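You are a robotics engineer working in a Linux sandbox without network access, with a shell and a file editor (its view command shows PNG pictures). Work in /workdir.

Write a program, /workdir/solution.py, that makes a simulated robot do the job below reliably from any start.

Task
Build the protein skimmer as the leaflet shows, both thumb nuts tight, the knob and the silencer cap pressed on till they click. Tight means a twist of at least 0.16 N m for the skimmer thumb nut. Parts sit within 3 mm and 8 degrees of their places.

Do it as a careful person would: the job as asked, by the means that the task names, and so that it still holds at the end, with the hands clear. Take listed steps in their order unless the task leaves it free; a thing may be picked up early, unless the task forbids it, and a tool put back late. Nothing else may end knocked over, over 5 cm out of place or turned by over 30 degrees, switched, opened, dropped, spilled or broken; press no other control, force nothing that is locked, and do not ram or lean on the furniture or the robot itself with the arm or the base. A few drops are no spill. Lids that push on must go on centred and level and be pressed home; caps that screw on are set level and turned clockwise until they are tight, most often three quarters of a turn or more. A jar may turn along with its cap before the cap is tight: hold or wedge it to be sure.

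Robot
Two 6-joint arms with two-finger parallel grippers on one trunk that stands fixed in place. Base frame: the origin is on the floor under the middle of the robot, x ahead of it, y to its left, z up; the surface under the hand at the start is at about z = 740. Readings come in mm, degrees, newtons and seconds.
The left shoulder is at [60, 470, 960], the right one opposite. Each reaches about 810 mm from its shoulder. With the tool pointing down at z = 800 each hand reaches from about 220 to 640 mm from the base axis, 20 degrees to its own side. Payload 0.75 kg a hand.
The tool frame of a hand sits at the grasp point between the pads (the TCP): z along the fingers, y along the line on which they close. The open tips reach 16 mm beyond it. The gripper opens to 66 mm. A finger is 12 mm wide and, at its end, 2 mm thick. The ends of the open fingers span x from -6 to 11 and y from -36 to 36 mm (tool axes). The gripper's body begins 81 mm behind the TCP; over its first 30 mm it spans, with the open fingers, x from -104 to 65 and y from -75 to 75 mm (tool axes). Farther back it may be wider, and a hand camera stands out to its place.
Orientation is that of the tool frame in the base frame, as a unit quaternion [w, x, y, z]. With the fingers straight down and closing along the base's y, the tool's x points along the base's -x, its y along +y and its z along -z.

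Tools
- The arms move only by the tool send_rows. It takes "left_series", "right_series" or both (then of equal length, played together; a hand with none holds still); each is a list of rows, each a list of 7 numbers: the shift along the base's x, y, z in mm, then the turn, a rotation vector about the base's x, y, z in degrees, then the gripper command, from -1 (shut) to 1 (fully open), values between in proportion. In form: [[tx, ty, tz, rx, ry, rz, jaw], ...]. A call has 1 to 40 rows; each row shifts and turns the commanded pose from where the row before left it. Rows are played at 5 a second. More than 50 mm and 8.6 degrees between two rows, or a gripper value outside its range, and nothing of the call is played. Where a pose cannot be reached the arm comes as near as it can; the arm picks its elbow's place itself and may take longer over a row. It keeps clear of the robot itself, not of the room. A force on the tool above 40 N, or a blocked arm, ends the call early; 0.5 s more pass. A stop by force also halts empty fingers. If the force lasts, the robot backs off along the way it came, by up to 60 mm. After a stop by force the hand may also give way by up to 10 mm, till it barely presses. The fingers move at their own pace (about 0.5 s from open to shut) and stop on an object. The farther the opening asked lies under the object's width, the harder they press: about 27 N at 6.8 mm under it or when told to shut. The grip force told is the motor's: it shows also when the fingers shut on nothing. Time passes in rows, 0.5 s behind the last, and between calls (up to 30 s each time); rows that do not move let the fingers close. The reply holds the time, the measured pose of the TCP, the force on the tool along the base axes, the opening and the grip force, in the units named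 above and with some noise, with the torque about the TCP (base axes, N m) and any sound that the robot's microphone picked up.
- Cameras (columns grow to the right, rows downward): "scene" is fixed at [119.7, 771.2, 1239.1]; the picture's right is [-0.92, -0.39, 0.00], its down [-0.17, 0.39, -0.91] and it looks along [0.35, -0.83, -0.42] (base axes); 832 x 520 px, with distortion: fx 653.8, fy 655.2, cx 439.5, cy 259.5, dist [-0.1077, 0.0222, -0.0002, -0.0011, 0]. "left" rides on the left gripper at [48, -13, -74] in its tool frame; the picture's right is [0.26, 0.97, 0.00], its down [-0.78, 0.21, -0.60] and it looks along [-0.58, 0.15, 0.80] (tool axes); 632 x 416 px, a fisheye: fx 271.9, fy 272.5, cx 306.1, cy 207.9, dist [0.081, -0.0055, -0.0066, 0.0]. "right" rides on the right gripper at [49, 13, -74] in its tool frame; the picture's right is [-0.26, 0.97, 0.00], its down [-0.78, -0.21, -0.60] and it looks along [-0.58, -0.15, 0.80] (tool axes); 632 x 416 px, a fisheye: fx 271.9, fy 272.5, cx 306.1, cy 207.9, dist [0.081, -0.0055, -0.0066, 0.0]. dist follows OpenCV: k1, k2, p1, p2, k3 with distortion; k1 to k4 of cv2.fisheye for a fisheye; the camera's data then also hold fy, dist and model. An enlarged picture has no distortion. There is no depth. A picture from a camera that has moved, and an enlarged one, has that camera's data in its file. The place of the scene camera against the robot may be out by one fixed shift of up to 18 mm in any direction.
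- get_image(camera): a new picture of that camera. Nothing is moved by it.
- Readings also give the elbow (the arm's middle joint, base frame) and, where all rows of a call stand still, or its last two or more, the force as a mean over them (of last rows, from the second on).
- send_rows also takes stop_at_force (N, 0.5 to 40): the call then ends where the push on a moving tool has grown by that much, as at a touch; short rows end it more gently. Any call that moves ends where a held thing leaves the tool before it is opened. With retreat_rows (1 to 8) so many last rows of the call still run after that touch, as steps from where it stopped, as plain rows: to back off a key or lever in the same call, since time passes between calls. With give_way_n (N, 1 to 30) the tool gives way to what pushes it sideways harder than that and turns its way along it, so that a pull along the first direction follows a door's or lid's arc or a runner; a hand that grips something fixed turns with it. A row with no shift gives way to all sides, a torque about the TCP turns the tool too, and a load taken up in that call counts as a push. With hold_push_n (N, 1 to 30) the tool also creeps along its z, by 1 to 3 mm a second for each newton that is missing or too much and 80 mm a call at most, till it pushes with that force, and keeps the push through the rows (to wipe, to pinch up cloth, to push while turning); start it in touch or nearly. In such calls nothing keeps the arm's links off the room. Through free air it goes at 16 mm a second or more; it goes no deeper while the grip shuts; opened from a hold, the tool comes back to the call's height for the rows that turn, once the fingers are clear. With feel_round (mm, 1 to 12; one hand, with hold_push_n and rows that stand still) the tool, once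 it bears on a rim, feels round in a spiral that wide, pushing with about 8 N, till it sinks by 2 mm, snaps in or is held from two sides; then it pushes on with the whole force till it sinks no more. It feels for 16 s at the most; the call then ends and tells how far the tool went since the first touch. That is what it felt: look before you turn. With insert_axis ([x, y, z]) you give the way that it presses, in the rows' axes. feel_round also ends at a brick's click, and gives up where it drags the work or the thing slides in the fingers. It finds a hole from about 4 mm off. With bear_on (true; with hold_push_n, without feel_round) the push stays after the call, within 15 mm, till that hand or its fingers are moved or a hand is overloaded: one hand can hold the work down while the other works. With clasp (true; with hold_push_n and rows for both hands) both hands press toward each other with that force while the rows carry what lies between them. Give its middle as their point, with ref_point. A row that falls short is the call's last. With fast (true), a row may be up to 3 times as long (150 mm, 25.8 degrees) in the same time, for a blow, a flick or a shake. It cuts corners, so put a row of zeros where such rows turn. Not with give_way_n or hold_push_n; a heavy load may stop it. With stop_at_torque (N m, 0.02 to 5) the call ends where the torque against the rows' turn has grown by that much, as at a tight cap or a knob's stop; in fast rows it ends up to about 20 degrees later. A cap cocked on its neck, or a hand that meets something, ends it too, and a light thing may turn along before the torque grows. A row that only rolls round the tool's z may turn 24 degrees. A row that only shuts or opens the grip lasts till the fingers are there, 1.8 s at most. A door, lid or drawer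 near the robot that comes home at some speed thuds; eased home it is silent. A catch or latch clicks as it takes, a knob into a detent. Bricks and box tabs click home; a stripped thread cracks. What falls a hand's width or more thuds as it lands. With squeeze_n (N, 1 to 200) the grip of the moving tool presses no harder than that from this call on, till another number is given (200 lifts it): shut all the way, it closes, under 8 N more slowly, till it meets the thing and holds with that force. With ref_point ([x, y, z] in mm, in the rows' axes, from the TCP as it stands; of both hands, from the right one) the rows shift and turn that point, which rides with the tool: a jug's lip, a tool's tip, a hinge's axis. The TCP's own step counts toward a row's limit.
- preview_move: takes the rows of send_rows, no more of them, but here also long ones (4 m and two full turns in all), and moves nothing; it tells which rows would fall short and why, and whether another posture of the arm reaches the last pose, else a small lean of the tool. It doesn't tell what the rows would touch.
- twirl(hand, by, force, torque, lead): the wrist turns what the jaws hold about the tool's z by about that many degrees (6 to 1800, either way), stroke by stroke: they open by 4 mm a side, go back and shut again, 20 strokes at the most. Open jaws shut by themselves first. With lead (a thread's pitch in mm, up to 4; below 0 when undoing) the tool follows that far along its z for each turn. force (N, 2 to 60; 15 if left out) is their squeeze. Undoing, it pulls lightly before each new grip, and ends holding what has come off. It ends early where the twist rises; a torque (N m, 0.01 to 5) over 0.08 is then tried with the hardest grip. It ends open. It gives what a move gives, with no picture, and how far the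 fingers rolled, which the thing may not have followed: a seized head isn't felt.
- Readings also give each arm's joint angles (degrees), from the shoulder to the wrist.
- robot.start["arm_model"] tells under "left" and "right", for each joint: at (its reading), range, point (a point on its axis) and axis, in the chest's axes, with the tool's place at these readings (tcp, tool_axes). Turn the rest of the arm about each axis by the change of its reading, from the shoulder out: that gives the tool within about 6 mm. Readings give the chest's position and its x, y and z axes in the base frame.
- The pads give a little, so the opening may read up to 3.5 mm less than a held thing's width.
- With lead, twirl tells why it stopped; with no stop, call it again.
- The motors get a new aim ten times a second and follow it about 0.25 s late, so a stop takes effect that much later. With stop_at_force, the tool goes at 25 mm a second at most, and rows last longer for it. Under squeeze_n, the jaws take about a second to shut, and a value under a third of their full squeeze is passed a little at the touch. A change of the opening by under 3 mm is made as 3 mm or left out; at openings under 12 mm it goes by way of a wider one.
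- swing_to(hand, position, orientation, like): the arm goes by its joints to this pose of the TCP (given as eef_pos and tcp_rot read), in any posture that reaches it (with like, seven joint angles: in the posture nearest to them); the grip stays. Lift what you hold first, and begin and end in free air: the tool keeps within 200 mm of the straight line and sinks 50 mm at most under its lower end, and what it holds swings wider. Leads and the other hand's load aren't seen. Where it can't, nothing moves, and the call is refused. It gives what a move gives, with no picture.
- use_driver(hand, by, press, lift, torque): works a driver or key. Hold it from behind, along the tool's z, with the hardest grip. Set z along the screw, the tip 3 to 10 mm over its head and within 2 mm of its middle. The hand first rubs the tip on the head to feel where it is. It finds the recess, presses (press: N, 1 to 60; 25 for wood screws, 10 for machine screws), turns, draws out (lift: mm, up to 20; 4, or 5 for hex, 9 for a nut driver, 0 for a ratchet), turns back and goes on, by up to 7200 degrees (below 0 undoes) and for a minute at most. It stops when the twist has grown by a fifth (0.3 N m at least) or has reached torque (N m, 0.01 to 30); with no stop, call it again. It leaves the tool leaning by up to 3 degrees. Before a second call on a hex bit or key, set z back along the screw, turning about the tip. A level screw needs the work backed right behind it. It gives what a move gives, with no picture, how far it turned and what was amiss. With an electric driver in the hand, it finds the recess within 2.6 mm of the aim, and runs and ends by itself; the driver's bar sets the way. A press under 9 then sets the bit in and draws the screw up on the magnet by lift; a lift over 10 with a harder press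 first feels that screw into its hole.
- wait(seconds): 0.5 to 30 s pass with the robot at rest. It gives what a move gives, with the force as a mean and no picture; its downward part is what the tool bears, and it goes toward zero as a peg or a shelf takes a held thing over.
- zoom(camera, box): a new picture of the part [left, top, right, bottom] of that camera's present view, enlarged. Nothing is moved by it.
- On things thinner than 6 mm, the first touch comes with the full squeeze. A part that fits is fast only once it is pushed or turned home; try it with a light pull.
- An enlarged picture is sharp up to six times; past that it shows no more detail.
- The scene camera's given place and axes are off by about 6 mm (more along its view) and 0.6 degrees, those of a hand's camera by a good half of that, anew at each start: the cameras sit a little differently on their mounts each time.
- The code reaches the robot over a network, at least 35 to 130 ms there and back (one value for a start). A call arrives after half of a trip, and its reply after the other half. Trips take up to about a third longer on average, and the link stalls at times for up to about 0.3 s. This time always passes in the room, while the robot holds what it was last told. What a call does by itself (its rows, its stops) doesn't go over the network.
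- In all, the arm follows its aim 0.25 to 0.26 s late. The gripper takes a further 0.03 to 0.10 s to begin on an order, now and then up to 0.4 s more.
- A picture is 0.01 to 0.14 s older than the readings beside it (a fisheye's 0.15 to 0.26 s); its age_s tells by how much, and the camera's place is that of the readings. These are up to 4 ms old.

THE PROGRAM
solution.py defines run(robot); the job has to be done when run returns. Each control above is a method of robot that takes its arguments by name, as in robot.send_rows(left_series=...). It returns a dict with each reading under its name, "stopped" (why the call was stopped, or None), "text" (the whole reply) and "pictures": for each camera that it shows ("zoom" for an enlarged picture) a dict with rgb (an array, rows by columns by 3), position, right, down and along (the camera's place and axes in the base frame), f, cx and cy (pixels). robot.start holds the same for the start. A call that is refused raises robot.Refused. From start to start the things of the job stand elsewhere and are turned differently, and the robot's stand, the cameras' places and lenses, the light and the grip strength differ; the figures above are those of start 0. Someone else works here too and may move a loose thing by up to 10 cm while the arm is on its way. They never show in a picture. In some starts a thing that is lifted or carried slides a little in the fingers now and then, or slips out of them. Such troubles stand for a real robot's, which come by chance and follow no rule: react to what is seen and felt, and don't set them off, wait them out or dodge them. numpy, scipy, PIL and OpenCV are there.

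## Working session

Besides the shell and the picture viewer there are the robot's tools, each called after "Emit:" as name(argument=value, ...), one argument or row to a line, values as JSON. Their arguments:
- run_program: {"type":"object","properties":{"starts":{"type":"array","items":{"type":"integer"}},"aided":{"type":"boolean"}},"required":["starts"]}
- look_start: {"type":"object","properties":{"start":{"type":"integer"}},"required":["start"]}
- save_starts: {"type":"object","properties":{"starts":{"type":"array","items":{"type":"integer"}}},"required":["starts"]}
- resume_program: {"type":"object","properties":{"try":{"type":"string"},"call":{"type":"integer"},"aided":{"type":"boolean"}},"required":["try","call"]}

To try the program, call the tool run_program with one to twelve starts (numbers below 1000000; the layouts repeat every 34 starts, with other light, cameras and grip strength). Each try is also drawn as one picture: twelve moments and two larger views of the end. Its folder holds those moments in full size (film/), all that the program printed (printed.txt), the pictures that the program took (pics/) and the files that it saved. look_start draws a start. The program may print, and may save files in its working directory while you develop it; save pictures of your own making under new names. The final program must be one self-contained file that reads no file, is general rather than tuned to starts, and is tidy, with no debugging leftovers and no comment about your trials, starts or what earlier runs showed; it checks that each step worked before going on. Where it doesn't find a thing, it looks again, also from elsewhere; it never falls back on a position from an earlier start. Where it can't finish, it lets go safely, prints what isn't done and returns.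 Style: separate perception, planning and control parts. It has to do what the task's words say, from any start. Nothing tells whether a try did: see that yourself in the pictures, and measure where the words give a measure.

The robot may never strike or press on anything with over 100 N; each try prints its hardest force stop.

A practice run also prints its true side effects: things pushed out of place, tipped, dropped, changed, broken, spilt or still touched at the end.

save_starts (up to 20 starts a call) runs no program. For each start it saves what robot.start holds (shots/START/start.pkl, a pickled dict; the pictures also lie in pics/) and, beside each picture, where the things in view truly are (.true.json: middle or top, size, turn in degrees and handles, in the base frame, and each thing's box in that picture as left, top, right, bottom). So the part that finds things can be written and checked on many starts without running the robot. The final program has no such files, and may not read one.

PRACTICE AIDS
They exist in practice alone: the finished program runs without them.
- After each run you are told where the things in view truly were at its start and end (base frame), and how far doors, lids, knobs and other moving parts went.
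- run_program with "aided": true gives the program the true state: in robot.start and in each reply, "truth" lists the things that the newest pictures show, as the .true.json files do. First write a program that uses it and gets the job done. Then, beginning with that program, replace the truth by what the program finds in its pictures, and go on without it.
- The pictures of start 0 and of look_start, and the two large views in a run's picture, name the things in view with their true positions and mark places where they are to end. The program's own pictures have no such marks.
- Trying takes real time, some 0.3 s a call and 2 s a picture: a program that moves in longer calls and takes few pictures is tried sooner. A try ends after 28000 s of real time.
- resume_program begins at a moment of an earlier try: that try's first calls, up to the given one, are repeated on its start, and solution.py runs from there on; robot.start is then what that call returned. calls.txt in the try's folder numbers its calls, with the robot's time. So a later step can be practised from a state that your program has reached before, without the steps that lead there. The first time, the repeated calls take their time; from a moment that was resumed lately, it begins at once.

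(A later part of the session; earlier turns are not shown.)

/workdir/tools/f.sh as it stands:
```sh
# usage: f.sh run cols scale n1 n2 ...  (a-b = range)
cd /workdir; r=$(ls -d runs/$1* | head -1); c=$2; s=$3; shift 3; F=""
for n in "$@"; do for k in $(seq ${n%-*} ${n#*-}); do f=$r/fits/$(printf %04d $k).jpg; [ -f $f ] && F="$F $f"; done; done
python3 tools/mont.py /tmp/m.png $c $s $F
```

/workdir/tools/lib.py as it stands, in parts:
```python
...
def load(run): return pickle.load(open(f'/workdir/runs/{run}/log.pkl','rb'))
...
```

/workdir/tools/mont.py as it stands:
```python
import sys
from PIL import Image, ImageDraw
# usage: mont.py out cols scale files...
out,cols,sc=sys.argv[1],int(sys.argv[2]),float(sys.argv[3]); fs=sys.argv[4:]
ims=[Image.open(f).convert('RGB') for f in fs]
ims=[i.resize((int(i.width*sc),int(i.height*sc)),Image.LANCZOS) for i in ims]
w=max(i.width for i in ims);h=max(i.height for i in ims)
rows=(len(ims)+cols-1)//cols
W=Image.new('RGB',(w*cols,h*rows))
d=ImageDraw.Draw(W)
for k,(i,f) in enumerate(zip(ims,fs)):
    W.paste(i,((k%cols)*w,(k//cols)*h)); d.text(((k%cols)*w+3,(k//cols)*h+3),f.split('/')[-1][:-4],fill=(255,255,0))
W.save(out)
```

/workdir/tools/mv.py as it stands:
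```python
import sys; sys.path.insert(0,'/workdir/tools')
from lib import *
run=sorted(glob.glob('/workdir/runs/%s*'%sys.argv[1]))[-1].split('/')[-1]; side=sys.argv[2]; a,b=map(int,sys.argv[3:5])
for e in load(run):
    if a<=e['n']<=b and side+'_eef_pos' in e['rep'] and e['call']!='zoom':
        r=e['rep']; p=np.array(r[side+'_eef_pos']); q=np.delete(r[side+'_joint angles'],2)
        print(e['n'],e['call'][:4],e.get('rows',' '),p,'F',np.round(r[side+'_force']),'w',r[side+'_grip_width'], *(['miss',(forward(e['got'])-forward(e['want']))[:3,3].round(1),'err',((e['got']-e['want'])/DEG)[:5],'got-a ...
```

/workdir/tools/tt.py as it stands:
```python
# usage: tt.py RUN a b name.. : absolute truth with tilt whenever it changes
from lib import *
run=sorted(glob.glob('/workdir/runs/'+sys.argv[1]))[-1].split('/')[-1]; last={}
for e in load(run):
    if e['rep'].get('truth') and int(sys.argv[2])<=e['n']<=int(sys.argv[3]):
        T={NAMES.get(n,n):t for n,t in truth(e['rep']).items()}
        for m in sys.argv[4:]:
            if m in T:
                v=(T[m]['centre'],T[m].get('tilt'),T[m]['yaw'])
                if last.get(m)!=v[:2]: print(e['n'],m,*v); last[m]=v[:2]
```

```bash
cd /workdir && python3 tools/tt.py 036_start43 320 380 'small seal' 'neck tube'; python3 tools/mv.py 036_start43 right 326 350 | cut -c1-110; sh tools/f.sh 036_start43 3 0.6 327-348
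```

```text
320 small seal [317.0, 76.0, 760.0] 3 -87.0
320 neck tube [316.0, -76.0, 935.0] 0 21.0
321 small seal [317.0, 76.0, 784.0] 3 -87.0
323 small seal [317.0, 76.0, 785.0] 3 -87.0
324 small seal [316.0, -75.0, 983.0] 1 -93.0
326 small seal [316.0, -76.0, 983.0] 1 -93.0
329 small seal [321.0, -80.0, 976.0] 16 -94.0
330 small seal [319.0, -79.0, 974.0] 16 -94.0
332 small seal [320.0, -78.0, 976.0] 16 -94.0
333 small seal [320.0, -77.0, 971.0] 16 -94.0
334 small seal [316.0, -74.0, 971.0] 15 -94.0
334 neck tube [315.0, -75.0, 935.0] 0 21.0
335 small seal [314.0, -74.0, 969.0] 2 -93.0
335 neck tube [315.0, -75.0, 936.0] 1 22.0
336 small seal [315.0, -74.0, 968.0] 1 -93.0
336 neck tube [316.0, -75.0, 935.0] 0 22.0
337 small seal [315.0, -75.0, 969.0] 1 -93.0
337 neck tube [316.0, -76.0, 937.0] 0 22.0
338 small seal [315.0, -74.0, 971.0] 1 -93.0
338 neck tube [315.0, -75.0, 938.0] 0 22.0
339 small seal [315.0, -73.0, 971.0] 1 -93.0
339 neck tube [315.0, -73.0, 938.0] 0 22.0
342 neck tube [315.0, -73.0, 939.0] 0 22.0
343 small seal [316.0, -74.0, 968.0] 1 -94.0
343 neck tube [316.0, -74.0, 935.0] 0 22.0
344 small seal [317.0, -75.0, 968.0] 1 -92.0
344 neck tube [317.0, -76.0, 935.0] 1 24.0
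345 small seal [320.0, -77.0, 991.0] 1 -91.0
345 neck tube [320.0, -77.0, 959.0] 2 25.0
346 small seal [321.0, -77.0, 992.0] 1 -91.0
346 neck tube [320.0, -77.0, 960.0] 2 25.0
348 small seal [321.0, -77.0, 993.0] 1 -91.0
348 neck tube [321.0, -76.0, 960.0] 2 24.0
349 neck tube [321.0, -76.0, 961.0] 2 24.0
350 small seal [321.0, -76.0, 994.0] 1 -91.0
351 small seal [321.0, -77.0, 993.0] 1 -91.0
351 neck tube [321.0, -76.0, 960.0] 2 24.0
352 small seal [322.0, -77.0, 1002.0] 1 -91.0
352 neck tube [322.0, -77.0, 969.0] 2 24.0
353 small seal [308.0, -173.0, 1140.0] 7 -91.0
353 neck tube [305.0, -175.0, 1107.0] 6 25.0
354 small seal [308.0, -173.0, 1141.0] 7 -91.0
354 neck tube [305.0, -175.0, 1108.0] 6 25.0
356 small seal [308.0, -174.0, 1141.0] 6 -91.0
356 neck tube [305.0, -175.0, 1109.0] 6 24.0
357 small seal [291.0, -197.0, 1010.0] 31 -82.0
357 neck tube [299.0, -183.0, 982.0] 31 25.0
358 small seal [291.0, -197.0, 1011.0] 31 -82.0
358 neck tube [299.0, -183.0, 983.0] 31 25.0
359 neck tube [299.0, -183.0, 982.0] 31 25.0
360 small seal [291.0, -197.0, 1010.0] 31 -82.0
361 small seal [258.0, -420.0, 1016.0] 7 -127.0
361 neck tube [255.0, -423.0, 983.0] 6 -11.0
362 small seal [258.0, -420.0, 1016.0] 6 -127.0
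362 neck tube [256.0, -422.0, 984.0] 6 -11.0
363 neck tube [256.0, -422.0, 984.0] 5 -11.0
366 small seal [313.0, -177.0, 1013.0] 7 -92.0
366 neck tube [309.0, -179.0, 980.0] 7 24.0
367 neck tube [309.0, -178.0, 981.0] 7 24.0
369 small seal [222.0, -145.0, 939.0] 24 177.0
369 neck tube [222.0, -132.0, 909.0] 24 -65.0
372 small seal [396.0, -144.0, 758.0] 86 -74.0
372 neck tube [427.0, -135.0, 756.0] 85 101.0
326 wait   [ 300.   -71.5 1002.1] F [ 6. 10.  2.] w 4.5 q [55.3 18.1 77.1  8.5 80.3 -2.9]
329 send 3 [ 312.2  -76.1 1005.2] F [1. 1. 4.] w 4.5 miss [ 1.4 -2.3 -1.5] err [-0.3  -0.14  0.49 -0.05 -0.25]
330 send 1 [ 310.1  -75.1 1003.5] F [-6. -8. -3.] w 4.5 miss [-0.8 -1.3 -2.2] err [-0.12  0.04  0.42  0.2   0.
331 swin   [ 310.   -75.1 1003.5] F [-3. -4. -3.] w 4.5 q [ 47.1  19.5  77.9  25.6  81.7 -12. ]
332 send 1 [ 311.1  -74.  1005.4] F [-0. -2. -5.] w 4.5 miss [ 0.3 -0.2 -0.3] err [-0.1   0.04  0.04  0.17  0.
333 send 4 [ 311.9  -73.5 1000.6] F [2. 1. 4.] w 4.5 miss [ 0.9  0.3 -0.1] err [-0.06  0.13 -0.18  0.02  0.02]
334 send 5 [ 306.9  -70.5 1000.9] F [9. 9. 2.] w 4.5 miss [0.7 0.6 0.5] err [ 0.06 -0.08 -0.01 -0.17 -0.29] go
335 send 10 [299.  -69.5 989.7] F [ 7. 10.  1.] w 4.5 miss [-0.3  1.   0.3] err [ 0.09 -0.   -0.05  0.04 -0.13
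336 send 3 [300.3 -69.9 987.8] F [5. 8. 9.] w 4.5 miss [ 1.   0.6 -0.3] err [ 0.06 -0.05  0.12 -0.25 -0.46] go
337 send 2 [300.  -70.5 989.4] F [-0.  0. -6.] w 4.5 miss [-0.3 -0.6 -1. ] err [ 0.01  0.02  0.14 -0.08  0.02]
338 send 1 [299.8 -69.8 990.6] F [-0. -3. -5.] w 4.5 miss [ 1.3 -0.9 -0.2] err [-0.17  0.01  0.01 -0.05  0.03]
339 send 1 [299.7 -68.9 990.9] F [ 2.  1. -2.] w 4.5 miss [1.2 0.1 0.1] err [-0.12  0.01 -0.02  0.03 -0.16] go
340 wait   [299.7 -68.7 991.1] F [ 1.  0. -2.] w 4.5 q [54.8 18.1 79.5 10.6 77.1 -3.4]
343 send 4 [300.5 -69.6 988.2] F [1. 2. 4.] w 4.5 miss [-1.4  1.2 -0.4] err [ 0.16 -0.07  0.22  0.16 -0.35] go
344 send   [297.6 -68.5 988.8] F [-4. -3.  2.] w 16.0 q [54.8 18.1 80.  11.1 76.8 -3.8]
345 send 4 [ 299.9  -70.1 1011.8] F [-1.  0. -6.] w 16.5 miss [-0.2 -0.5 -1.4] err [ 0.04 -0.08  0.37 -0.12 -0
346 wait   [ 300.   -70.1 1012.9] F [-1.  0. -6.] w 16.5 q [54.6 17.5 76.2 10.6 81.  -3.4]
349 send 2 [ 300.5  -70.1 1014.1] F [ 0.  0. -5.] w 16.5 q [54.5 17.5 76.1 10.6 81.  -3.4]
350 send 2 [ 300.6  -70.  1014.4] F [ 0.  1. -4.] w 16.5 q [54.5 17.5 76.1 10.6 81.  -3.4]
```

```bash
cd /workdir; sh tools/f.sh 036_start43 3 0.6 327-348
```

```text
(no output)
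```

View /tmp/m.png

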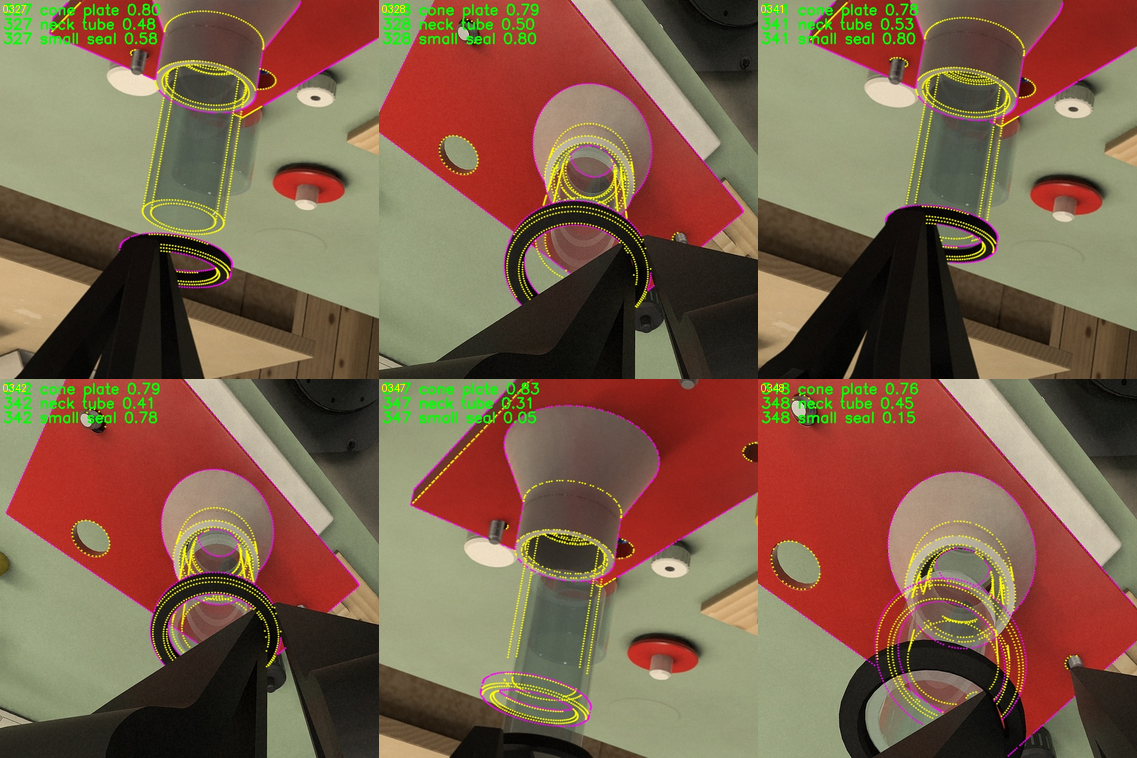

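```bash
cd /workdir && python3 - <<'E'
import sys; sys.path.insert(0,'tools')
from lib import *
L=load('036_start43'); ims=[]
for e in L:
    if e['n'] in (342,348,358,359,360,364,365,367,368) and e['call']=='zoom':
        im=cv2.imdecode(e['rep']['pictures']['zoom']['rgb'],1)[...,::-1]
        im=(255*(im/255.)**0.5).astype(np.uint8)
        cv2.imwrite('/tmp/z%d.png'%e['n'],im); print(e['n'],e['kw'],im.shape)
E
python3 tools/mont.py /tmp/m.png 2 0.9 /tmp/z342.png /tmp/z348.png
```

```text
342 {'camera': 'right', 'box': [135, 17, 389, 256]} (632, 632, 3)
348 {'camera': 'right', 'box': [186, 11, 353, 188]} (632, 632, 3)
359 {'camera': 'right', 'box': [179, 10, 379, 192]} (632, 632, 3)
360 {'camera': 'right', 'box': [236, 68, 391, 209]} (632, 632, 3)
364 {'camera': 'left', 'box': [240, 19, 430, 202]} (632, 632, 3)
365 {'camera': 'left', 'box': [233, 82, 375, 221]} (632, 632, 3)
368 {'camera': 'right', 'box': [144, 0, 464, 254]} (632, 632, 3)
```

View /tmp/m.png

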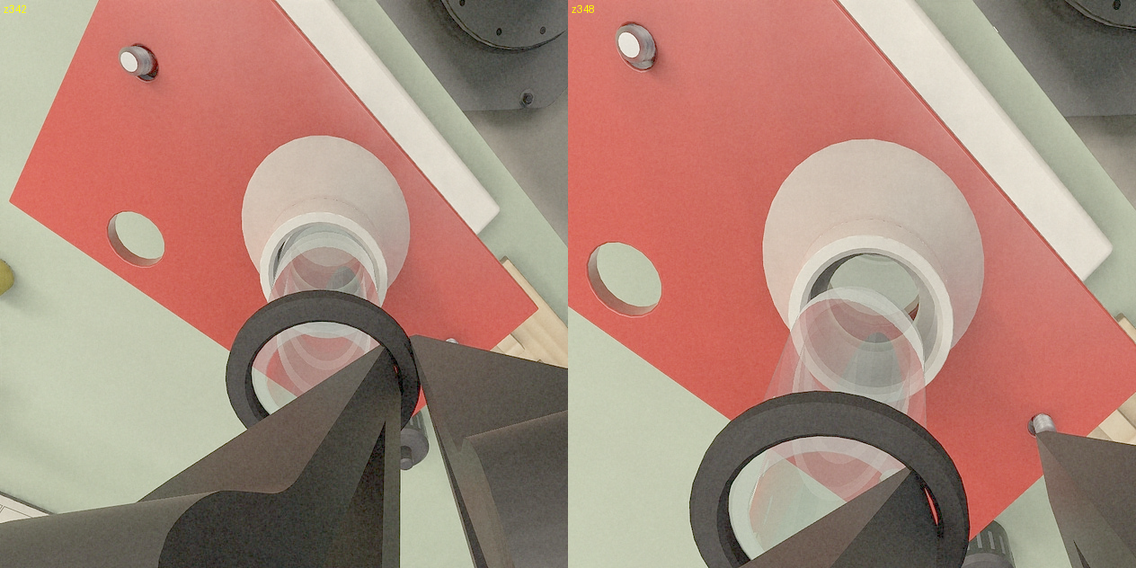

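```bash
cd /workdir; cat src/h_plan.py
```

```text
# ======================================================================
# Planning: clearance, ways through the air, grasps and places
# ======================================================================

SPINS = np.radians(np.arange(0, 360, 5))
LEANS = np.radians([0, 7, -10, 14, 21, -20, 28, -28, 34, -35, 39, 44, 48, 52])


def beyond(value, limit, scale):
    """A cost that grows with the square of how far a value lies past a limit."""
    return max((value - limit) / scale, 0.0) ** 2


class Obstacles:
    """Points to keep clear of."""

    def __init__(self, clouds):
        self.points = np.vstack([np.zeros((0, 3)), *clouds])

    @classmethod
    def of_things(cls, placed):
        return cls(apply(T, cloud(thing.kind)) for thing, T in placed)

    @classmethod
    def of_arm(cls, arm, *postures):
        return cls(apply(T, surface(solids, 22.0)) for q in postures for solids, T in arm.bodies(q))

    def near(self, point, radius):
        return Obstacles([self.points[np.linalg.norm(self.points[:, :2] - point[:2], axis=1) < radius]])

    def gap(self, solids, T, enough):
        """The distance to some solids at a pose, if it is less than enough."""
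        lowest = apply(T, bounds(solids))[:, 2].min()
        x, y, z = points = apply(inv(T), self.points[self.points[:, 2] > lowest - enough]).T.copy()
        for solid in solids:
            low, high = solid.low - max(enough, 0), solid.high + max(enough, 0)
            near = (z > low[2]) & (z < high[2]) & (x > low[0]) & (x < high[0]) & (y > low[1]) & (y < high[1])
            if near.any():
                enough = min(enough, solid.distance(points[:, near].T).min())
        return enough


def height_over_table(solids, T):
    """How far blocks stay from the table, and from the platform that the arms stand on."""
    x, _, z = apply(T, np.vstack([solid.corners for solid in solids])).T
    return np.minimum(z - TABLE_Z, np.maximum(x - PLATFORM_X, z - PLATFORM_Z)).min()


def posture_cost(q):
    """Low where the elbow is bent, the wrist is far from straight and no joint is near its end."""
    if q is None:
        return math.inf
    _, _, elbow, twist, pitch, roll = q / DEG
    return beyond(elbow, 52, -18) + beyond(pitch, 35, -14) + (twist / 75) ** 2 + 0.5 * (roll / 150) ** 4


def grasp(thing, spin, lean, side=1):
    """The tool's pose in a part's axes."""
    grip, R = GRIPS[thing.kind], tool_axes(spin, lean)
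    return pose([*grip.centre, grip.height] + side * grip.wall * R[:, 1] - R @ PADS, R)


def touch(thing, spin, lean):
    """The tool's pose in a part's axes with the fingertips resting on its top."""
    R = tool_axes(spin, lean)
    return pose(thing.height * EZ - R @ (PADS + [5 * np.sign(lean), 0, 2]), R)


def touch_width(thing):
    return 2 * thing.rim - GRIPS[thing.kind].tuck


def open_width(thing):
    return min(GRIPS[thing.kind].width + 12, Arm.OPEN)


def approach_height(thing, G):
    """How far the tool must rise from a grasp till the fingertips are well above the part."""
    return thing.height - apply(G, PADS)[2] + 24


def home_posture(arm):
    return arm.solve(pose([250, 380 * arm.sign, 1030], tool_axes(-0.4 * arm.sign)))


class Carry(NamedTuple):
    """An arm takes a part by a grasp and sets it at a pose."""
    cost: float = math.inf
    arm: Arm = None
    grasp: np.ndarray = None
    goal: np.ndarray = None


class Planner:
    def __init__(self, world):
        self.world = world
        self.reserved = []

    def standing(self, *but):
        """The things that stand in the room, with their poses."""
        return [(thing, thing.T) for thing in self.world.located()
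                if thing not in but and not any(thing.frame.hangs_on(arm.tool) for arm in self.world.arms)]

    def way(self, arm, goal):
        """Joint angles to pass on the lowest free way to a posture, or None."""
        things = Obstacles.of_things(self.standing())
        other = self.world.other(arm)
        neighbour = Obstacles.of_arm(other, other.angles)
        held = self.world.held_by(arm)

        def gap(q):
            bodies = arm.bodies(q, max(arm.opening, arm.width))
            floor = height_over_table(*bodies[0]) + 8
            for thing in held:
                bodies.append((thing.solids, arm.pose_at(q) @ thing.frame.local))
                floor = min(floor, apply(bodies[-1][1], thing.corners)[:, 2].min() - TABLE_Z + 8)
            return min(floor, *(min(things.gap(*body, 22), neighbour.gap(*body, 50) - 28) for body in bodies))

        def free(stations, margin):
            for a, b in zip([start, *stations], stations):
                for share in np.linspace(0, 1, int(np.abs(b - a) @ [520, 350, 250, 200, 200, 110] / 18) + 2)[1:]:
                    q = a + (b - a) * share
                    allowed = min(near - 2 + 0.05 * norm(forward(q)[:3, 3] - point) for point, near in ends)
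                    if gap(q) < min(margin, allowed):
                        return False
            return True

        start = arm.angles
        ends = [(forward(q)[:3, 3], gap(q)) for q in (start, goal)]
        lowest = min(point[2] for point, _ in ends)
        for margin in (20, 12, 6, 2):
            if free([goal], margin):
                return [goal]
            for detour, rise in itertools.product((False, True), range(40, 440, 45)):
                middle = (climb(home_posture(arm), lowest + rise) or [home_posture(arm)])[-1:] * detour
                stations = climb(start, lowest + rise) + middle + climb(goal, lowest + rise)[::-1] + [goal]
                if free(stations, margin):
                    return stations
        return None

    def grasp_costs(self, arm, thing, T, grasps, rise, obstacles, bound, opening=None):
        """For each grasp of a part at a pose, the cost of coming to it from above."""
        hand, tips = HAND_BODY + hand_camera(arm.sign), fingers(opening or open_width(thing))
        itself = Obstacles.of_things([(thing, T)])
        costs = np.full(len(grasps), math.inf)
        for k, G in enumerate(grasps):
            tool = T @ G
            cost = posture_cost(arm.solve(tool))
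            if cost >= bound[k] or min(height_over_table(tips, tool) - 1.2, height_over_table(hand, tool) - 6) < 0:
                continue
            top = max(rise, approach_height(thing, G))
            cost = max(cost, 0.7 * posture_cost(arm.solve(T @ raised(G, top + 8))))
            gap = 14.0
            for up in np.linspace(4, top, 3) if cost < bound[k] else ():
                at = T @ raised(G, up)
                gap = obstacles.gap(tips, at, obstacles.gap(hand, at, gap + 4) - 4)
                if gap < 2.5 or itself.gap(tips, at, 3) < 1.5 or itself.gap(hand, at, 8) < 7:
                    break
            else:
                costs[k] = cost + beyond(gap, 14, -7)
        return costs

    def carry(self, thing, start, goal, rise=0.0, leans=LEANS, bound=math.inf, placed=None, may_spin=True):
        """The best way for one arm to take a part from one pose to another; a round part may spin on the way."""
        everything = Obstacles.of_things(self.standing(thing) if placed is None else placed)
        here, there = (everything.near(T[:3, 3], 260) for T in (start, goal))
        best, lift = Carry(bound), GRIPS[thing.kind].lift
        for lean, arm, side in itertools.product(leans, self.world.arms, (1, -1) if GRIPS[thing.kind].wall else (1,)):
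            own = (lean / ((16 if GRIPS[thing.kind].wall else 28) * DEG)) ** 2 + 0.3 * (lean < 0)
            if own >= best.cost:
                continue
            grasps = [grasp(thing, spin, lean, side) for spin in SPINS]
            heights = np.array([apply(start @ G, PADS)[2] for G in grasps])
            own += heights.max() - heights
            taking = own + self.grasp_costs(arm, thing, start, grasps, lift, here, best.cost - own)
            first = np.full(len(SPINS), taking.argmin()) if thing.round and may_spin else np.arange(len(SPINS))
            if taking.min() >= best.cost:
                continue
            left = np.where(np.isinf(taking[first]), 0, min(best.cost, 1e9) - taking[first])
            total = taking[first] + self.grasp_costs(arm, thing, goal, grasps, rise, there, left)
            k = total.argmin()
            if total[k] < best.cost:
                best = Carry(total[k], arm, grasps[first[k]], spun(goal, SPINS[k] - SPINS[first[k]]))
        return best if best.arm else Carry()

    def push(self, thing, goal):
        """The best way to push a part down to a pose with the fingertips, one of them on its higher side."""
        obstacles, best = Obstacles.of_things(self.standing(thing)).near(goal[:3, 3], 260), Carry()
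        for lean, arm in itertools.product(LEANS[:8], self.world.arms):
            touches = [touch(thing, spin, lean) for spin in SPINS]
            own = (lean / (7 * DEG)) ** 2 + np.array([
                norm(twist_between(arm.T, goal @ G) / spreads(300, 300, 180, 180))
                + (np.cross(thing.T[:3, 2], (goal @ G)[:3, 1])[2] / (3 * DEG)) ** 2 for G in touches])
            costs = own + self.grasp_costs(arm, thing, goal, touches, thing.T[2, 3] - goal[2, 3] + 24, obstacles,
                                           best.cost - own, touch_width(thing) + 5)
            if costs.min() < best.cost:
                best = Carry(costs.min(), arm, touches[costs.argmin()], goal)
        return best

    def crowded(self, arm, poses):
        """Whether the other arm is too near for the tool to go to some poses."""
        other = self.world.other(arm)
        neighbour = Obstacles.of_arm(other, other.angles)
        postures = [arm.solve(T, limits=False) for T in poses]
        return any(neighbour.gap(*body, 45) < 45 for q in postures if q is not None for body in arm.bodies(q))

    def free_places(self, thing):
        """Poses on the table at which a part would stand clear of everything, the handiest first."""
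        taken = np.vstack([apply(T, cloud(other.kind))[::3, :2] for other, T in self.standing(thing)])
        radius = np.linalg.norm(cloud(thing.kind)[:, :2], axis=1).max()
        spots = lattice(np.arange(270, 600, 20), np.arange(-480, 481, 20)).astype(float)
        room = cKDTree(taken).query(spots)[0] - radius
        for other, T in self.reserved:
            room = np.minimum(room, cKDTree(apply(T, cloud(other.kind))[:, :2]).query(spots)[0] - radius - 35)
        reach = np.min([np.linalg.norm(spots - arm.origin[:2], axis=1) for arm in self.world.arms], axis=0)
        cost = np.abs(reach - 470) / 100 + np.linalg.norm(spots - thing.T[:2, 3], axis=1) / 300 + 2 * ramp(room, 50, 10)
        cost[(room < 12) | (self.world.inland(spots) < radius + 20)] = math.inf
        while cost.min() < math.inf:
            spot = spots[cost.argmin()]
            cost[np.linalg.norm(spots - spot, axis=1) < 55] = math.inf
            for turn in (0,) if thing.round else (0, 1, -1, 2):
                yield pose([*spot, TABLE_Z], rot_z(yaw_of(thing.T) + turn * math.pi / 2))

    def aside(self, thing, away_from=None):
        """A carry of a part to a free place."""
        best = Carry()
        places = (T for T in self.free_places(thing) if not away_from or norm((T - away_from.T)[:2, 3]) > 260)
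        for count, place in enumerate(places):
            best = min(best, self.carry(thing, thing.T, place, bound=best.cost), key=lambda carry: carry.cost)
            if best.cost < 1 + 0.5 * count:
                break
        return best

    def hindrance(self, thing):
        """A loose part that keeps the hands from a part and can itself be taken, or None."""
        def taking(part, *without):
            return self.carry(part, part.T, part.T, placed=self.standing(part, *without)).cost

        if taking(thing) < math.inf:
            return None
        apart = {other: norm((T - thing.T)[:2, 3]) for other, T in self.standing(thing) if other.round and not other.frame.parent}
        near = [other for other in apart if apart[other] < 250 and taking(other) < math.inf]
        return min(near, key=lambda other: (taking(thing, other), apart[other]), default=None)

    def unload(self, thing):
        """A carry of a held part, as it is held, to a free place."""
        arm, G = self.world.holder(thing), inv(thing.frame.local)
        obstacles, grasps = Obstacles.of_things(self.standing()), [pose(rotation=rot_z(spin)) @ G for spin in SPINS]
        for place in self.free_places(thing):
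            costs = self.grasp_costs(arm, thing, place, grasps, 25, obstacles, np.full(len(SPINS), 8))
            if costs.min() < 8:
                return Carry(costs.min(), arm, G, spun(place, SPINS[costs.argmin()]))
        return Carry()

    def route(self, thing, goal, rise=0.0, leans=LEANS):
        """The next carry on a part's way to a pose, and whether it arrives; if not, it ends with a new grasp on the table."""
        best = direct = self.carry(thing, thing.T, goal, rise, leans)
        bound = direct.cost - 3
        for count, place in enumerate(self.free_places(thing)):
            if bound < 1.5 + 0.4 * count:
                break
            second = self.carry(thing, place, goal, rise, leans, bound)
            first = self.carry(thing, thing.T, place, bound=bound - second.cost) if second.arm else second
            if first.arm:
                best, bound = first, first.cost + second.cost
        nearer = self.nearer(thing, goal, bound - 6)
        return (nearer, False) if nearer.arm else (best, best is direct)

    def nearer(self, thing, goal, bound):
        """A carry that brings a part toward the arm on whose side a pose lies."""
        arm, best = min(self.world.arms, key=lambda arm: norm(goal[:3, 3] - arm.origin)), Carry(bound)
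        for place in self.free_places(thing) if bound > 0 else ():
            now, then = (norm((T[:3, 3] - arm.origin)[:2]) for T in (thing.T, place))
            rest = beyond(then, 540, 80)
            if max(then, 540) < now - 40 and rest < best.cost:
                carry = self.carry(thing, thing.T, place, bound=best.cost - rest)
                best = carry._replace(cost=carry.cost + rest) if carry.arm else best
        return best

    def in_the_way(self, T):
        """The things that would stand too near the base at a pose."""
        plate, near = SHAPES["base"][0], []
        for thing, at in self.standing(self.world.things["base"]):
            points = apply(inv(T) @ at, cloud(thing.kind)[::4]) * [1, 1, 0] + 6 * EZ
            roomy = thing.round and thing.kind not in ("pump", "bubble plate", "body tube")
            if thing.frame.parent is None and plate.distance(points).min() < (35 if roomy else 14):
                near.append(thing)
        return near

    def work_place(self):
        """A pose for the base at which both arms reach it well and the nuts can be turned from straight above."""
        base, plate = self.world.things["base"], self.world.things["cone plate"]
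        shoulders = np.array([arm.origin[:2] for arm in self.world.arms])
        poses = [pose([x, y, TABLE_Z], rot_z(yaw)) for x, y, yaw in lattice(range(290, 420, 15), range(-120, 121, 20), SPINS[::6])]
        ranked = []
        for T in [base.T] + poses:
            studs = apply(T, [step.seat for step in LEAFLET if step.finish == "screw"])
            reach = np.linalg.norm(studs[:, None, :2] - shoulders, axis=2)
            if reach.min(1).max() < 565 and self.world.inland(apply(T, base.corners)).min() > 0:
                near = self.in_the_way(T)
                if all(thing.round for thing in near):
                    cost = beyond(reach.mean(0).max(), 530, 35) + beyond(reach.min(1).max(), 520, 30) + len(near)
                    ranked.append((cost, T, near))
        best, bound = None, math.inf
        for count, (cost, T, near) in enumerate(sorted(ranked, key=lambda entry: entry[0])):
            if cost + 0.15 * count >= bound:
                break
            if not np.allclose(T, base.T):
                cost += 1 + 0.5 * min(self.carry(base, base.T, T, placed=self.standing(base, *near)).cost, 30)
            if cost < bound:
                placed = self.standing(base, plate, *near) + [(base, T)]
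                cost += 0.5 * min(self.carry(plate, plate.T, T @ pose((0, -10, 127)), 35, placed=placed).cost, 10)
            if cost < bound:
                best, bound = T, cost
        return best

    def viewpoints(self, arm, point, clear_of=(), distances=(230, 280, 340), hidden_by=(), radius=25.0):
        """Postures from which a hand's camera sees a point from the side, the best first."""
        things = Obstacles.of_things(self.standing())
        other = self.world.other(arm)
        neighbour = Obstacles.of_arm(other, *(clear_of or [other.angles]))
        placed = [(thing.solids, T) for thing, T in self.standing()] + list(hidden_by)
        ranked = []
        for distance, around, elevation in itertools.product(distances, range(-60, 61, 20), (22, 35, 50)):
            q = view_posture(arm, point, distance, arm.azimuth(point) + around * DEG, elevation * DEG)
            if q is None:
                continue
            bodies = arm.bodies(q, Arm.OPEN)
            if height_over_table(*bodies[0]) < 40 or any(things.gap(*body, 25) < 25 or neighbour.gap(*body, 60) < 60
                                                         for body in bodies):
                continue
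            eye = (arm.pose_at(q) @ self.world.eyes[arm].frame.local)[:3, 3]
            targets = point + np.linspace(-radius, radius, 7)[:, None] * unit(np.cross(point - eye, EZ))
            depth = cast_rays([(solids, shifted(T, -eye)) for solids, T in placed], unit(targets - eye))[0]
            cost = 6 * np.mean(depth < distance - radius - 15) + distance / 100 + elevation / 30 + norm(q - arm.angles) / 3
            ranked.append((cost + 0.5 * posture_cost(q) + beyond(eye[0], 200, -70), q))
        return [q for _, q in sorted(ranked, key=lambda entry: entry[0])]


def climb(q, level, step=70):
    """Postures that take the tool straight up to a level over the shoulder, drawing it in where the arm is too short."""
    T, stations = forward(q), []
    rise = level - T[2, 3]
    for up in np.linspace(0, rise, int(rise / step) + 2)[1:] if rise > 5 else ():
        wrist = T[:3, 3] - T[:3, 2] * HAND + up * EZ
        wrist[2] = min(wrist[2], 480)
        wrist[:2] *= min(1, math.sqrt(599 ** 2 - wrist[2] ** 2) / norm(wrist[:2]))
        higher = inverse(pose(wrist + T[:3, 2] * HAND, T[:3, :3]), limits=False)
        higher[5] = q[5] + wrap(higher[5] - q[5])
        stations.append(np.clip(higher, JOINT_LOW, JOINT_HIGH))
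    return stations


def view_posture(arm, point, distance, azimuth, elevation, roll=0.0, squint=0.6):
    """Joint angles at which the hand's camera sees a point, squinting toward the gap between the fingers; or None."""
    sight = rot_z(azimuth) @ rot_y(elevation) @ EX
    R = tool_axes(azimuth, 0, roll)
    R = turn_onto(R @ unit([-squint, 0.27 * squint * arm.sign, 1]), sight) @ R
    return arm.solve(pose(point - sight * distance - R @ [48, -13 * arm.sign, -74], R))


def overlook(arm, point, distance=370.0, around=0.0, roll=0.0):
    """Joint angles at which the hand's camera looks steeply down at a point, or None."""
    views = [(view_posture(arm, point, distance, arm.azimuth(point) + around, elevation * DEG, roll, 0.35), elevation)
             for elevation in range(50, 90, 5)]
    return min(views, key=lambda view: posture_cost(view[0]) + ((view[1] - 68) / 15) ** 2)[0]
```

```bash
cd /workdir && awk '/CHECKPOINT 14/{p=1} p' runs/036_start48/dbg.txt | grep -v 'guess\|sink' | cut -c1-170 | head -50; python3 tools/tt.py 036_start48 0 900 'small seal' 'seal board'
```

```text
316 402| CHECKPOINT 14 small seal
316 402| pick small seal left lean 7 cost 4.2
319 412|    fit left small seal q0.73 n450 [ 0.7  0.1  0.1  0.1 -0.1  0.3]
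321 414|   at [-0.38 -0.17  0.34  0.18  0.08 -0.05]
322 416|   width 0.0
323 416| TROUBLE the small seal is not between the fingers
330 424|    fit right cone plate q0.79 n380 [-0.1  0.4 -0.1 -0.   0.1 -0. ]
333 428|    fit left small seal q0.76 n392 [ 2.4  2.  -0.5 -0.4 -0.3  0.7]
333 428| pick small seal left lean 7 cost 4.3
336 434|    fit left small seal q0.81 n450 [-1.5  0.5  0.3  0.1  0.5 -0.3]
338 437|   at [-0.39 -0.01  0.16 -0.11 -0.03  0.35]
339 438|   width 0.0
340 439| TROUBLE the small seal is not between the fingers
347 446|    fit right cone plate q0.79 n384 [ 0.1  0.  -0.1 -0.   0.  -0. ]
350 451|    fit left small seal q0.75 n401 [-5.5  4.6 -0.8 -0.1 -0.5 -1.1]
350 451| pick small seal left lean 7 cost 4.4
353 457|    fit left small seal q0.82 n450 [-1.   0.   0.5  0.   0.5 -0.3]
359 463|   at [-0.2  -0.66  0.23 -0.14  0.02 -0.19]
360 464|   width 0.0
361 465| TROUBLE the small seal is not between the fingers
368 472|    fit right cone plate q0.79 n386 [ 0.3 -0.4 -0.  -0.   0.  -0.1]
371 476|    fit left small seal q0.76 n395 [ 3.9  0.8 -0.5 -0.  -0.5  0.9]
371 476| pick small seal left lean 7 cost 4.3
374 482|    fit left small seal q0.81 n450 [-1.2 -0.1  0.2  0.   0.5 -0.3]
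376 484|   at [-0.09 -0.18  0.02 -0.1   0.13  0.15]
377 485|   width 0.0
378 486| TROUBLE the small seal is not between the fingers
385 493|    fit right cone plate q0.79 n383 [-0.3  0.2 -0.  -0.   0.   0. ]
388 497|    fit left small seal q0.76 n392 [ 2.8 -0.6 -0.5 -0.  -0.4  0.6]
388 497| pick small seal left lean 7 cost 4.3
391 503|    fit left small seal q0.82 n450 [-1.2 -0.4  0.4 -0.   0.4 -0.3]
395 507|   at [-0.43  0.59  0.39  0.07  0.03  0.21]
396 508|   width 0.0
397 509| TROUBLE the small seal is not between the fingers
404 516|    fit right cone plate q0.79 n386 [-0.1 -0.1 -0.1 -0.   0.  -0. ]
407 520|    fit left small seal q0.76 n392 [ 2.3  0.5 -0.6 -0.1 -0.4  0.5]
407 520| pick small seal left lean 7 cost 4.3
410 527|    fit left small seal q0.80 n450 [-1.3  0.3  0.2  0.1  0.5 -0.3]
416 532|   at [-0.01 -0.19 -0.31  0.09  0.32  0.01]
417 533|   width 0.0
418 534| TROUBLE the small seal is not between the fingers
418 534| GAVE UP the small seal could not be put in its place
0 small seal [332.0, 208.0, 759.0] 0 -79.0
322 small seal [331.0, 206.0, 760.0] 9 -78.0
323 small seal [334.0, 210.0, 759.0] 0 -77.0
339 small seal [334.0, 211.0, 763.0] 18 -77.0
340 small seal [328.0, 215.0, 761.0] 9 -76.0
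341 small seal [328.0, 215.0, 761.0] 10 -76.0
342 small seal [327.0, 215.0, 759.0] 0 -76.0
360 small seal [330.0, 216.0, 760.0] 9 -82.0
361 small seal [330.0, 216.0, 759.0] 0 -82.0
377 small seal [332.0, 215.0, 760.0] 11 -80.0
378 small seal [331.0, 215.0, 759.0] 0 -80.0
396 small seal [333.0, 215.0, 760.0] 7 -83.0
397 small seal [332.0, 215.0, 759.0] 0 -83.0
417 small seal [333.0, 215.0, 760.0] 8 -78.0
418 small seal [332.0, 215.0, 759.0] 0 -79.0
```

```bash
cd /workdir && for r in runs/03[56]_*; do echo -n "$(basename $r) "; grep -h 'pick .* seal\|push .* seal\|PUSHED .* seal\|  width' $r/dbg.txt | awk '/pick/{printf "%s-%s/%s ", substr($4,1,1), substr($6,1,1), $8; w=1; next} /width/{if(w) printf "w%s ", $4; w=0; next} /push /{printf "P%s ", substr($6,1,1); next} /PUSHED/{printf "to%s ", $NF}' | cut -c1-170; echo; done | grep -v '^$'; sh tools/f.sh 036_start48 2 0.8 319 336
```

```text
035_start12 l-l/0 w2.9 Pl to0.7 s-l/0 w4.4 Pr to17.5 Pr to4.7 Pr to0.6 
035_start34 l-l/0 w2.8 Pr to1.2 s-l/20 w4.2 
035_start35 l-l/0 w2.7 Pl to0.4 s-l/0 w4.0 
035_start36 l-l/0 w2.7 Pl to0.5 s-l/0 w4.1 Pl to-0.1 
035_start38 l-l/0 w2.8 Pr Pr to9.0 Pr to0.3 s-l/0 w3.9 Pl to0.2 
035_start42 l-l/0 w2.7 Pr 
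035_start44 l-l/0 w2.7 Pl to0.1 
035_start45 l-l/0 w2.8 Pl to-0.0 
035_start48 l-l/0 w0.0 l-l/0 w2.1 Pr to0.4 s-l/10 w3.1 s-l/10 w4.2 Pr Pr to0.4 
035_start51 l-l/10 w2.7 Pr to9.0 Pr to0.2 s-l/20 w4.0 Pr to0.2 
035_start52 l-l/0 w2.7 Pl to9.2 Pl to8.9 Pl to8.4 Pl to7.9 Pr to0.2 
035_start53 l-l/0 w2.9 Pl to0.6 s-l/0 w4.3 
036_start34 l-l/0 w2.8 Pr to0.6 s-l/14 w4.0 s-r/0 w4.0 Pr to0.3 
036_start35 l-l/0 w2.7 Pl to9.4 Pl to0.3 s-l/0 w4.4 Pr to0.1 
036_start36 l-l/0 w2.8 Pl to0.5 s-l/0 w4.3 
036_start38 
036_start42 l-l/0 w2.7 Pl to0.3 s-l/0 w4.2 Pl to2.4 Pl to0.2 
036_start43 l-l/7 w2.2 Pr to0.4 s-r/7 w4.5 
036_start44 l-l/0 w2.7 Pl to0.3 s-l/7 w4.2 
036_start45 l-l/0 w2.8 Pl to0.1 s-l/7 w4.2 Pr to0.5 
036_start48 l-l/0 w2.6 Pl to-1.5 s-l/7 w0.0 s-l/7 w0.0 s-l/7 w0.0 s-l/7 w0.0 s-l/7 w0.0 s-l/7 w0.0 
036_start49 l-l/0 w2.6 Pr to0.0 s-r/7 w4.1 Pr to0.5 
036_start51 l-l/0 w2.7 Pr to0.2 s-r/7 w4.2 
036_start53 l-l/0 w2.9 Pl to0.2 s-l/0 w4.3 Pl to0.2 
```

```bash
cd /workdir && cat src/f_eyes.py
```

```text
# ======================================================================
# Perception: cameras
# ======================================================================

def camera_pose(data):
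    U, _, V = np.linalg.svd(np.array([data["right"], data["down"], data["along"]]).T)
    return pose(data["position"], U @ V)


class Camera:
    """The fisheye camera on a hand."""

    SHARPEST_BOX = 100

    def __init__(self, robot, estimate, arm):
        self.robot, self.name, self.arm = robot, arm.side, arm
        self.lens = robot.start["pictures"][arm.side]
        self.size = np.array(self.lens["rgb"].shape[1::-1])
        self.frame = Frame(estimate, arm.tool, inv(arm.read_pose) @ camera_pose(self.lens), spreads(2.8, 2.8, 0.35, 0.35))
        on_table = self.pixels(lattice(range(260, 640, 15), range(-450, 451, 15), [TABLE_Z])).astype(int)
        columns, rows = on_table[np.all((on_table >= 0) & (on_table < self.size), axis=1)].T
        colours = self.lens["rgb"][rows, columns]
        self.table = commonest(colours[colours[:, 1] > 0.6 * np.percentile(colours[:, 1], 70)])

    def pixels(self, points):
        """Where points of the room lie in the camera's own, distorted picture."""
        seen, lens = apply(inv(self.frame.T), points), self.lens
        out = np.minimum(np.arctan2(np.linalg.norm(seen[:, :2], axis=1), seen[:, 2])[:, None], 1.3)
        out = out * (1 + lens["dist"][0] * out ** 2 + lens["dist"][1] * out ** 4)
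        return unit(seen[:, :2]) * out * lens["f"] + [lens["cx"], lens["cy"]]

    def take(self, points, margin=6):
        """An enlarged picture round some points of the room; None if they are out of view."""
        pixels = self.pixels(points)
        low, high = np.maximum(pixels.min(0) - margin, 0), np.minimum(pixels.max(0) + margin, self.size)
        if np.any(high - low < 2 * margin):
            return None
        lacking = np.maximum(self.SHARPEST_BOX - (high - low), 0) / 2
        low, high = np.maximum(low - lacking, 0), np.minimum(high + lacking, self.size)
        data = self.robot.zoom(camera=self.name, box=[int(v) for v in (*low, *high)])["pictures"]["zoom"]
        picture = Picture(data, self.table)
        if picture.table_share > 0.3:
            self.table = picture.table
        return picture


class Thing:
    """A part of the kit, or a stand that parts lie on."""

    def __init__(self, name, kind, estimate):
        self.name, self.kind, self.solids = name, kind, SHAPES[kind]
        self.corners = bounds(self.solids)
        self.height = self.corners[:, 2].max()
        self.round = all(isinstance(solid, Lathe) for solid in self.solids)
        self.glassy = any(solid.material == GLASS for solid in self.solids)
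        self.radius = self.corners[:, 0].max()
        on_top = [r for solid in self.solids if isinstance(solid, Lathe) for r, z in solid.a if z == self.height]
        self.rim = sum(on_top) / 2
        self.frame = Frame(estimate, None, np.eye(4), spreads())
        self.located, self.secured, self.pushes = False, False, 0

    @property
    def T(self):
        return self.frame.T

    def standing_spread(self, level):
        """How far off the pose of a thing that stands on the table may be."""
        return spreads(level, 0.1, 0.03, 0 if self.round else 0.7 * level)


class World:
    """The arms, the cameras and the things, and how pictures correct what is known of them."""

    def __init__(self, robot):
        self.estimate = estimate = Estimate()
        self.arms = [Arm(robot, side, estimate) for side in ("left", "right")]
        self.eyes = {arm: Camera(robot, estimate, arm) for arm in self.arms}
        self.things = {name: Thing(name, name, estimate) for name in SHAPES if name != "thumb nut"}
        self.things.update({name: Thing(name, "thumb nut", estimate) for name in ("first nut", "second nut")})
        self.table = table_top(lattice((250, 750), (-500, 500)))

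    def other(self, arm):
        return self.arms[arm is self.arms[0]]

    def located(self):
        lost = [thing.frame for thing in self.things.values() if not thing.located]
        return [thing for thing in self.things.values() if thing.located and not any(map(thing.frame.hangs_on, lost))]

    def holder(self, thing):
        return next((arm for arm in self.arms if thing.frame.parent is arm.tool), None)

    def held_by(self, arm):
        return [thing for thing in self.located() if self.holder(thing) is arm]

    def marks(self, part, host):
        """The things of the skimmer against which a part is measured."""
        base, plate = self.things["base"], self.things["cone plate"]
        return list(dict.fromkeys([plate if plate.frame.parent is base.frame and plate is not part else base, host]))

    def clicks(self):
        return sum(arm.clicks for arm in self.arms)

    def inland(self, points):
        """How far points lie inside the table's edge."""
        sides = self.table[0].planes[np.abs(self.table[0].planes[:, 2]) < 0.5]
        return -(points[:, :2] @ sides[:, :2].T + sides[:, 3]).max(1)

    def thing_under(self, point, radius):
        """A thing on the table that reaches into a circle round a point, or None."""
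        return next((thing for thing in self.located() if thing.frame.parent is None
                     and np.linalg.norm((apply(thing.T, cloud(thing.kind)) - point)[:, :2], axis=1).min() < radius), None)

    def jostle(self, thing, amount):
        """A thing may have shifted within its play, and so may all that it stands on."""
        for each in self.located():
            if each is thing or thing.frame.hangs_on(each.frame):
                play = spreads(0.1, 0.1, 0.1, 0 if each.round else 0.1) * (amount if each is thing else 0.5)
                self.estimate.loosen(each.frame, play if each.frame.parent else each.standing_spread(0.3 * amount) * [1, 1, 0, 0, 0, 1])

    def lose(self, thing):
        """All that is known of a thing is that it lies somewhere near where it was."""
        below = pose([*thing.T[:2, 3], TABLE_Z], rot_z(yaw_of(thing.T)))
        self.estimate.put(thing.frame, None, below, thing.standing_spread(30))
        thing.located = thing.secured = False
        for arm in self.arms:
            arm.load = sum(GRIPS[held.kind].weight for held in self.held_by(arm))

    def slipped(self, arm, thing, amount):
        """A held thing may have slid or swung between the pads."""
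        self.estimate.loosen(thing.frame, amount * np.array([1, 0.2, 1, 0.4 * DEG, 2 * DEG, 0.7 * DEG]), arm.T @ pose(PADS))

    def in_view(self, camera, picture, but):
        """What may hide a thing or show behind it: solids, their pose in the camera's axes, and whether that is fixed."""
        back = inv(camera.frame.T)
        placed = [(thing.solids, thing.T, not thing.frame.hangs_on(but)) for thing in self.located() if thing.frame is not but]
        for arm in self.arms:
            bodies = arm.bodies(arm.angles, None if arm.tool is but else arm.width, arm is not camera.arm)
            placed += [(solids, T, True) for solids, T in bodies]
        shown = [(self.table, back, True)]
        for solids, T, fixed in placed:
            corners = apply(back @ T, bounds(solids))
            pixels = picture.project(corners)
            if np.any(corners[:, 2] > 0) and np.all((pixels.max(0) > 0) & (pixels.min(0) < picture.size)):
                shown.append((solids, back @ T, fixed))
        return shown

    def fit(self, camera, picture, solids, frame):
        guess, covariance = self.estimate.expected(frame, camera.frame)
        return Fit(picture, solids, guess, covariance, self.in_view(camera, picture, frame)).run()

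    def accept(self, camera, fit, frame):
        """Takes a fit into the estimate, allowing for the faults of the shapes."""
        doubt = np.diag(spreads(0.06, 0.06, 0.04, 0.04) ** 2)
        doubt[:3, :3] += np.outer(fit.T[:3, 3], fit.T[:3, 3]) * 0.007 ** 2
        soften = np.linalg.inv(np.eye(6) + fit.information @ doubt)
        pull = fit.pull - fit.information @ twist_between(fit.guess, fit.T)
        self.estimate.observe(frame, camera.frame, fit.T, soften @ fit.information, soften @ pull)

    def picture(self, camera, points):
        if any(arm.unsettled for arm in self.arms):
            reply = camera.robot.wait(seconds=0.5)
            for arm in self.arms:
                arm.take(reply)
                arm.unsettled = False
        return camera.take(points)

    def look(self, camera, *things, around=None, least=0.3):
        """Measures things in one new picture; gives those that were seen well."""
        if around is None:
            around = np.vstack([apply(thing.T, thing.corners) for thing in things])
        picture, seen = self.picture(camera, around), []
        for thing in things if picture is not None else ():
            fit = self.fit(camera, picture, thing.solids, thing.frame)
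            if fit.quality > least and fit.count > 30:
                self.accept(camera, fit, thing.frame)
                seen.append(thing)
        return seen

    def measure(self, cameras, part, host, point):
        """Measures a part against the skimmer, from the working hand and from aside."""
        base, marks = self.things["base"], self.marks(part, host)
        around = np.vstack([apply(part.T, part.corners), point + lattice((-32, 32), (-32, 32), (-22, 5))])
        seen = []
        for watcher in cameras[1:]:
            seen += self.look(watcher, base) if base in marks else []
            seen += self.look(watcher, *(thing for thing in marks if thing is not base), part, around=around)
        seen += self.look(cameras[0], *marks, part, around=around)
        if not set(marks) & set(seen):
            raise Trouble(f"the {host.name} is not seen where it should be")
        if part not in seen:
            raise Trouble(f"the {part.name} is not seen where it should be")

    def look_at_fingers(self, arm):
        camera = self.eyes[arm]
        picture = self.picture(camera, apply(arm.T, [[4, -40, 16], [4, 40, 16], [-10, 0, -10]]))
        fit = self.fit(camera, picture, fingers(arm.width), arm.tool)
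        if fit.quality > 0.4:
            self.accept(camera, fit, arm.tool)
```

```bash
cd /workdir; grep -H 'fingers q' runs/036_*/dbg.txt | sed 's/runs.036_//; s/.dbg.txt//' | cut -c1-110; n=$(grep 'left fingers q' runs/036_start48/dbg.txt | cut -d' ' -f1); m=$(grep 'left fingers q' runs/036_start44/dbg.txt | cut -d' ' -f1); python3 tools/mont.py /tmp/m.png 2 1 runs/036_start48/fits/$(printf %04d $n).jpg runs/036_start44/fits/$(printf %04d $m).jpg
```

```text
start34:5 6|    fit left fingers q0.94 n364 [ 1.4  0.9 -2.4 -0.1 -0.1  0.1]
start34:8 9|    fit right fingers q0.96 n380 [ 4.3 -2.6 -1.3 -0.2 -0.3  0.3]
start35:5 5|    fit left fingers q0.92 n346 [-1.3 -1.2 -2.8 -0.1 -0.1 -0.1]
start35:8 9|    fit right fingers q0.94 n357 [ 1.  -0.4 -1.8  0.1 -0.1  0.4]
start36:5 6|    fit left fingers q0.92 n334 [-0.   0.4  1.8  0.  -0.2  0. ]
start36:8 9|    fit right fingers q0.96 n347 [ 4.3 -2.4  4.3 -0.  -0.1 -0.2]
start38:5 6|    fit left fingers q0.93 n313 [-4.3  1.1  3.7 -0.1 -0.1 -0.4]
start38:8 9|    fit right fingers q0.94 n384 [ 1.  -1.5 -5.1  0.2 -0.1 -0.1]
start42:5 6|    fit left fingers q0.94 n343 [-2.  -1.9 -3.9 -0.2 -0.1 -0.2]
start42:8 9|    fit right fingers q0.93 n332 [ 5.   3.2 -0.9  0.  -0.2  0.1]
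start43:5 5|    fit left fingers q0.93 n314 [ 4.3 -5.3 -0.3 -0.2 -0.  -0.1]
start43:8 9|    fit right fingers q0.96 n283 [-6.2  1.2  2.9  0.3 -0.1  0.2]
start44:5 6|    fit left fingers q0.88 n370 [ 8.   0.4 -0.8 -0.1  0.1 -0.3]
start44:8 9|    fit right fingers q0.95 n350 [ 3.1  3.2 -5.5 -0.1  0.1 -0.4]
start45:5 6|    fit left fingers q0.92 n307 [-1.7  2.6  5.7 -0.1 -0.1  0.2]
start45:8 9|    fit right fingers q0.95 n316 [-2.7  0.5  1.4  0.1  0.1 -0.1]
start48:5 6|    fit left fingers q0.70 n354 [-0.7 -0.2 -2.3 -0.5 -0.5 -2.1]
start48:8 9|    fit right fingers q0.92 n341 [-1.2  0.5 -2.2  0.1  0.   0.1]
start49:5 6|    fit left fingers q0.92 n254 [-2.7 -6.   3.3 -0.3 -0.1 -0. ]
start49:8 9|    fit right fingers q0.95 n342 [-3.4 -3.7  0.6  0.1 -0.1  0. ]
start51:5 6|    fit left fingers q0.94 n380 [ 2.3 -0.8 -6.5 -0.3 -0.1 -0.2]
start51:8 9|    fit right fingers q0.96 n304 [-1.9  2.9  0.9 -0.   0.1  0.1]
start53:5 5|    fit left fingers q0.86 n320 [-0.9 -2.3 -0.3 -0.1 -0.2 -0.2]
start53:8 9|    fit right fingers q0.95 n330 [0.  0.5 0.9 0.3 0.1 0.1]
```

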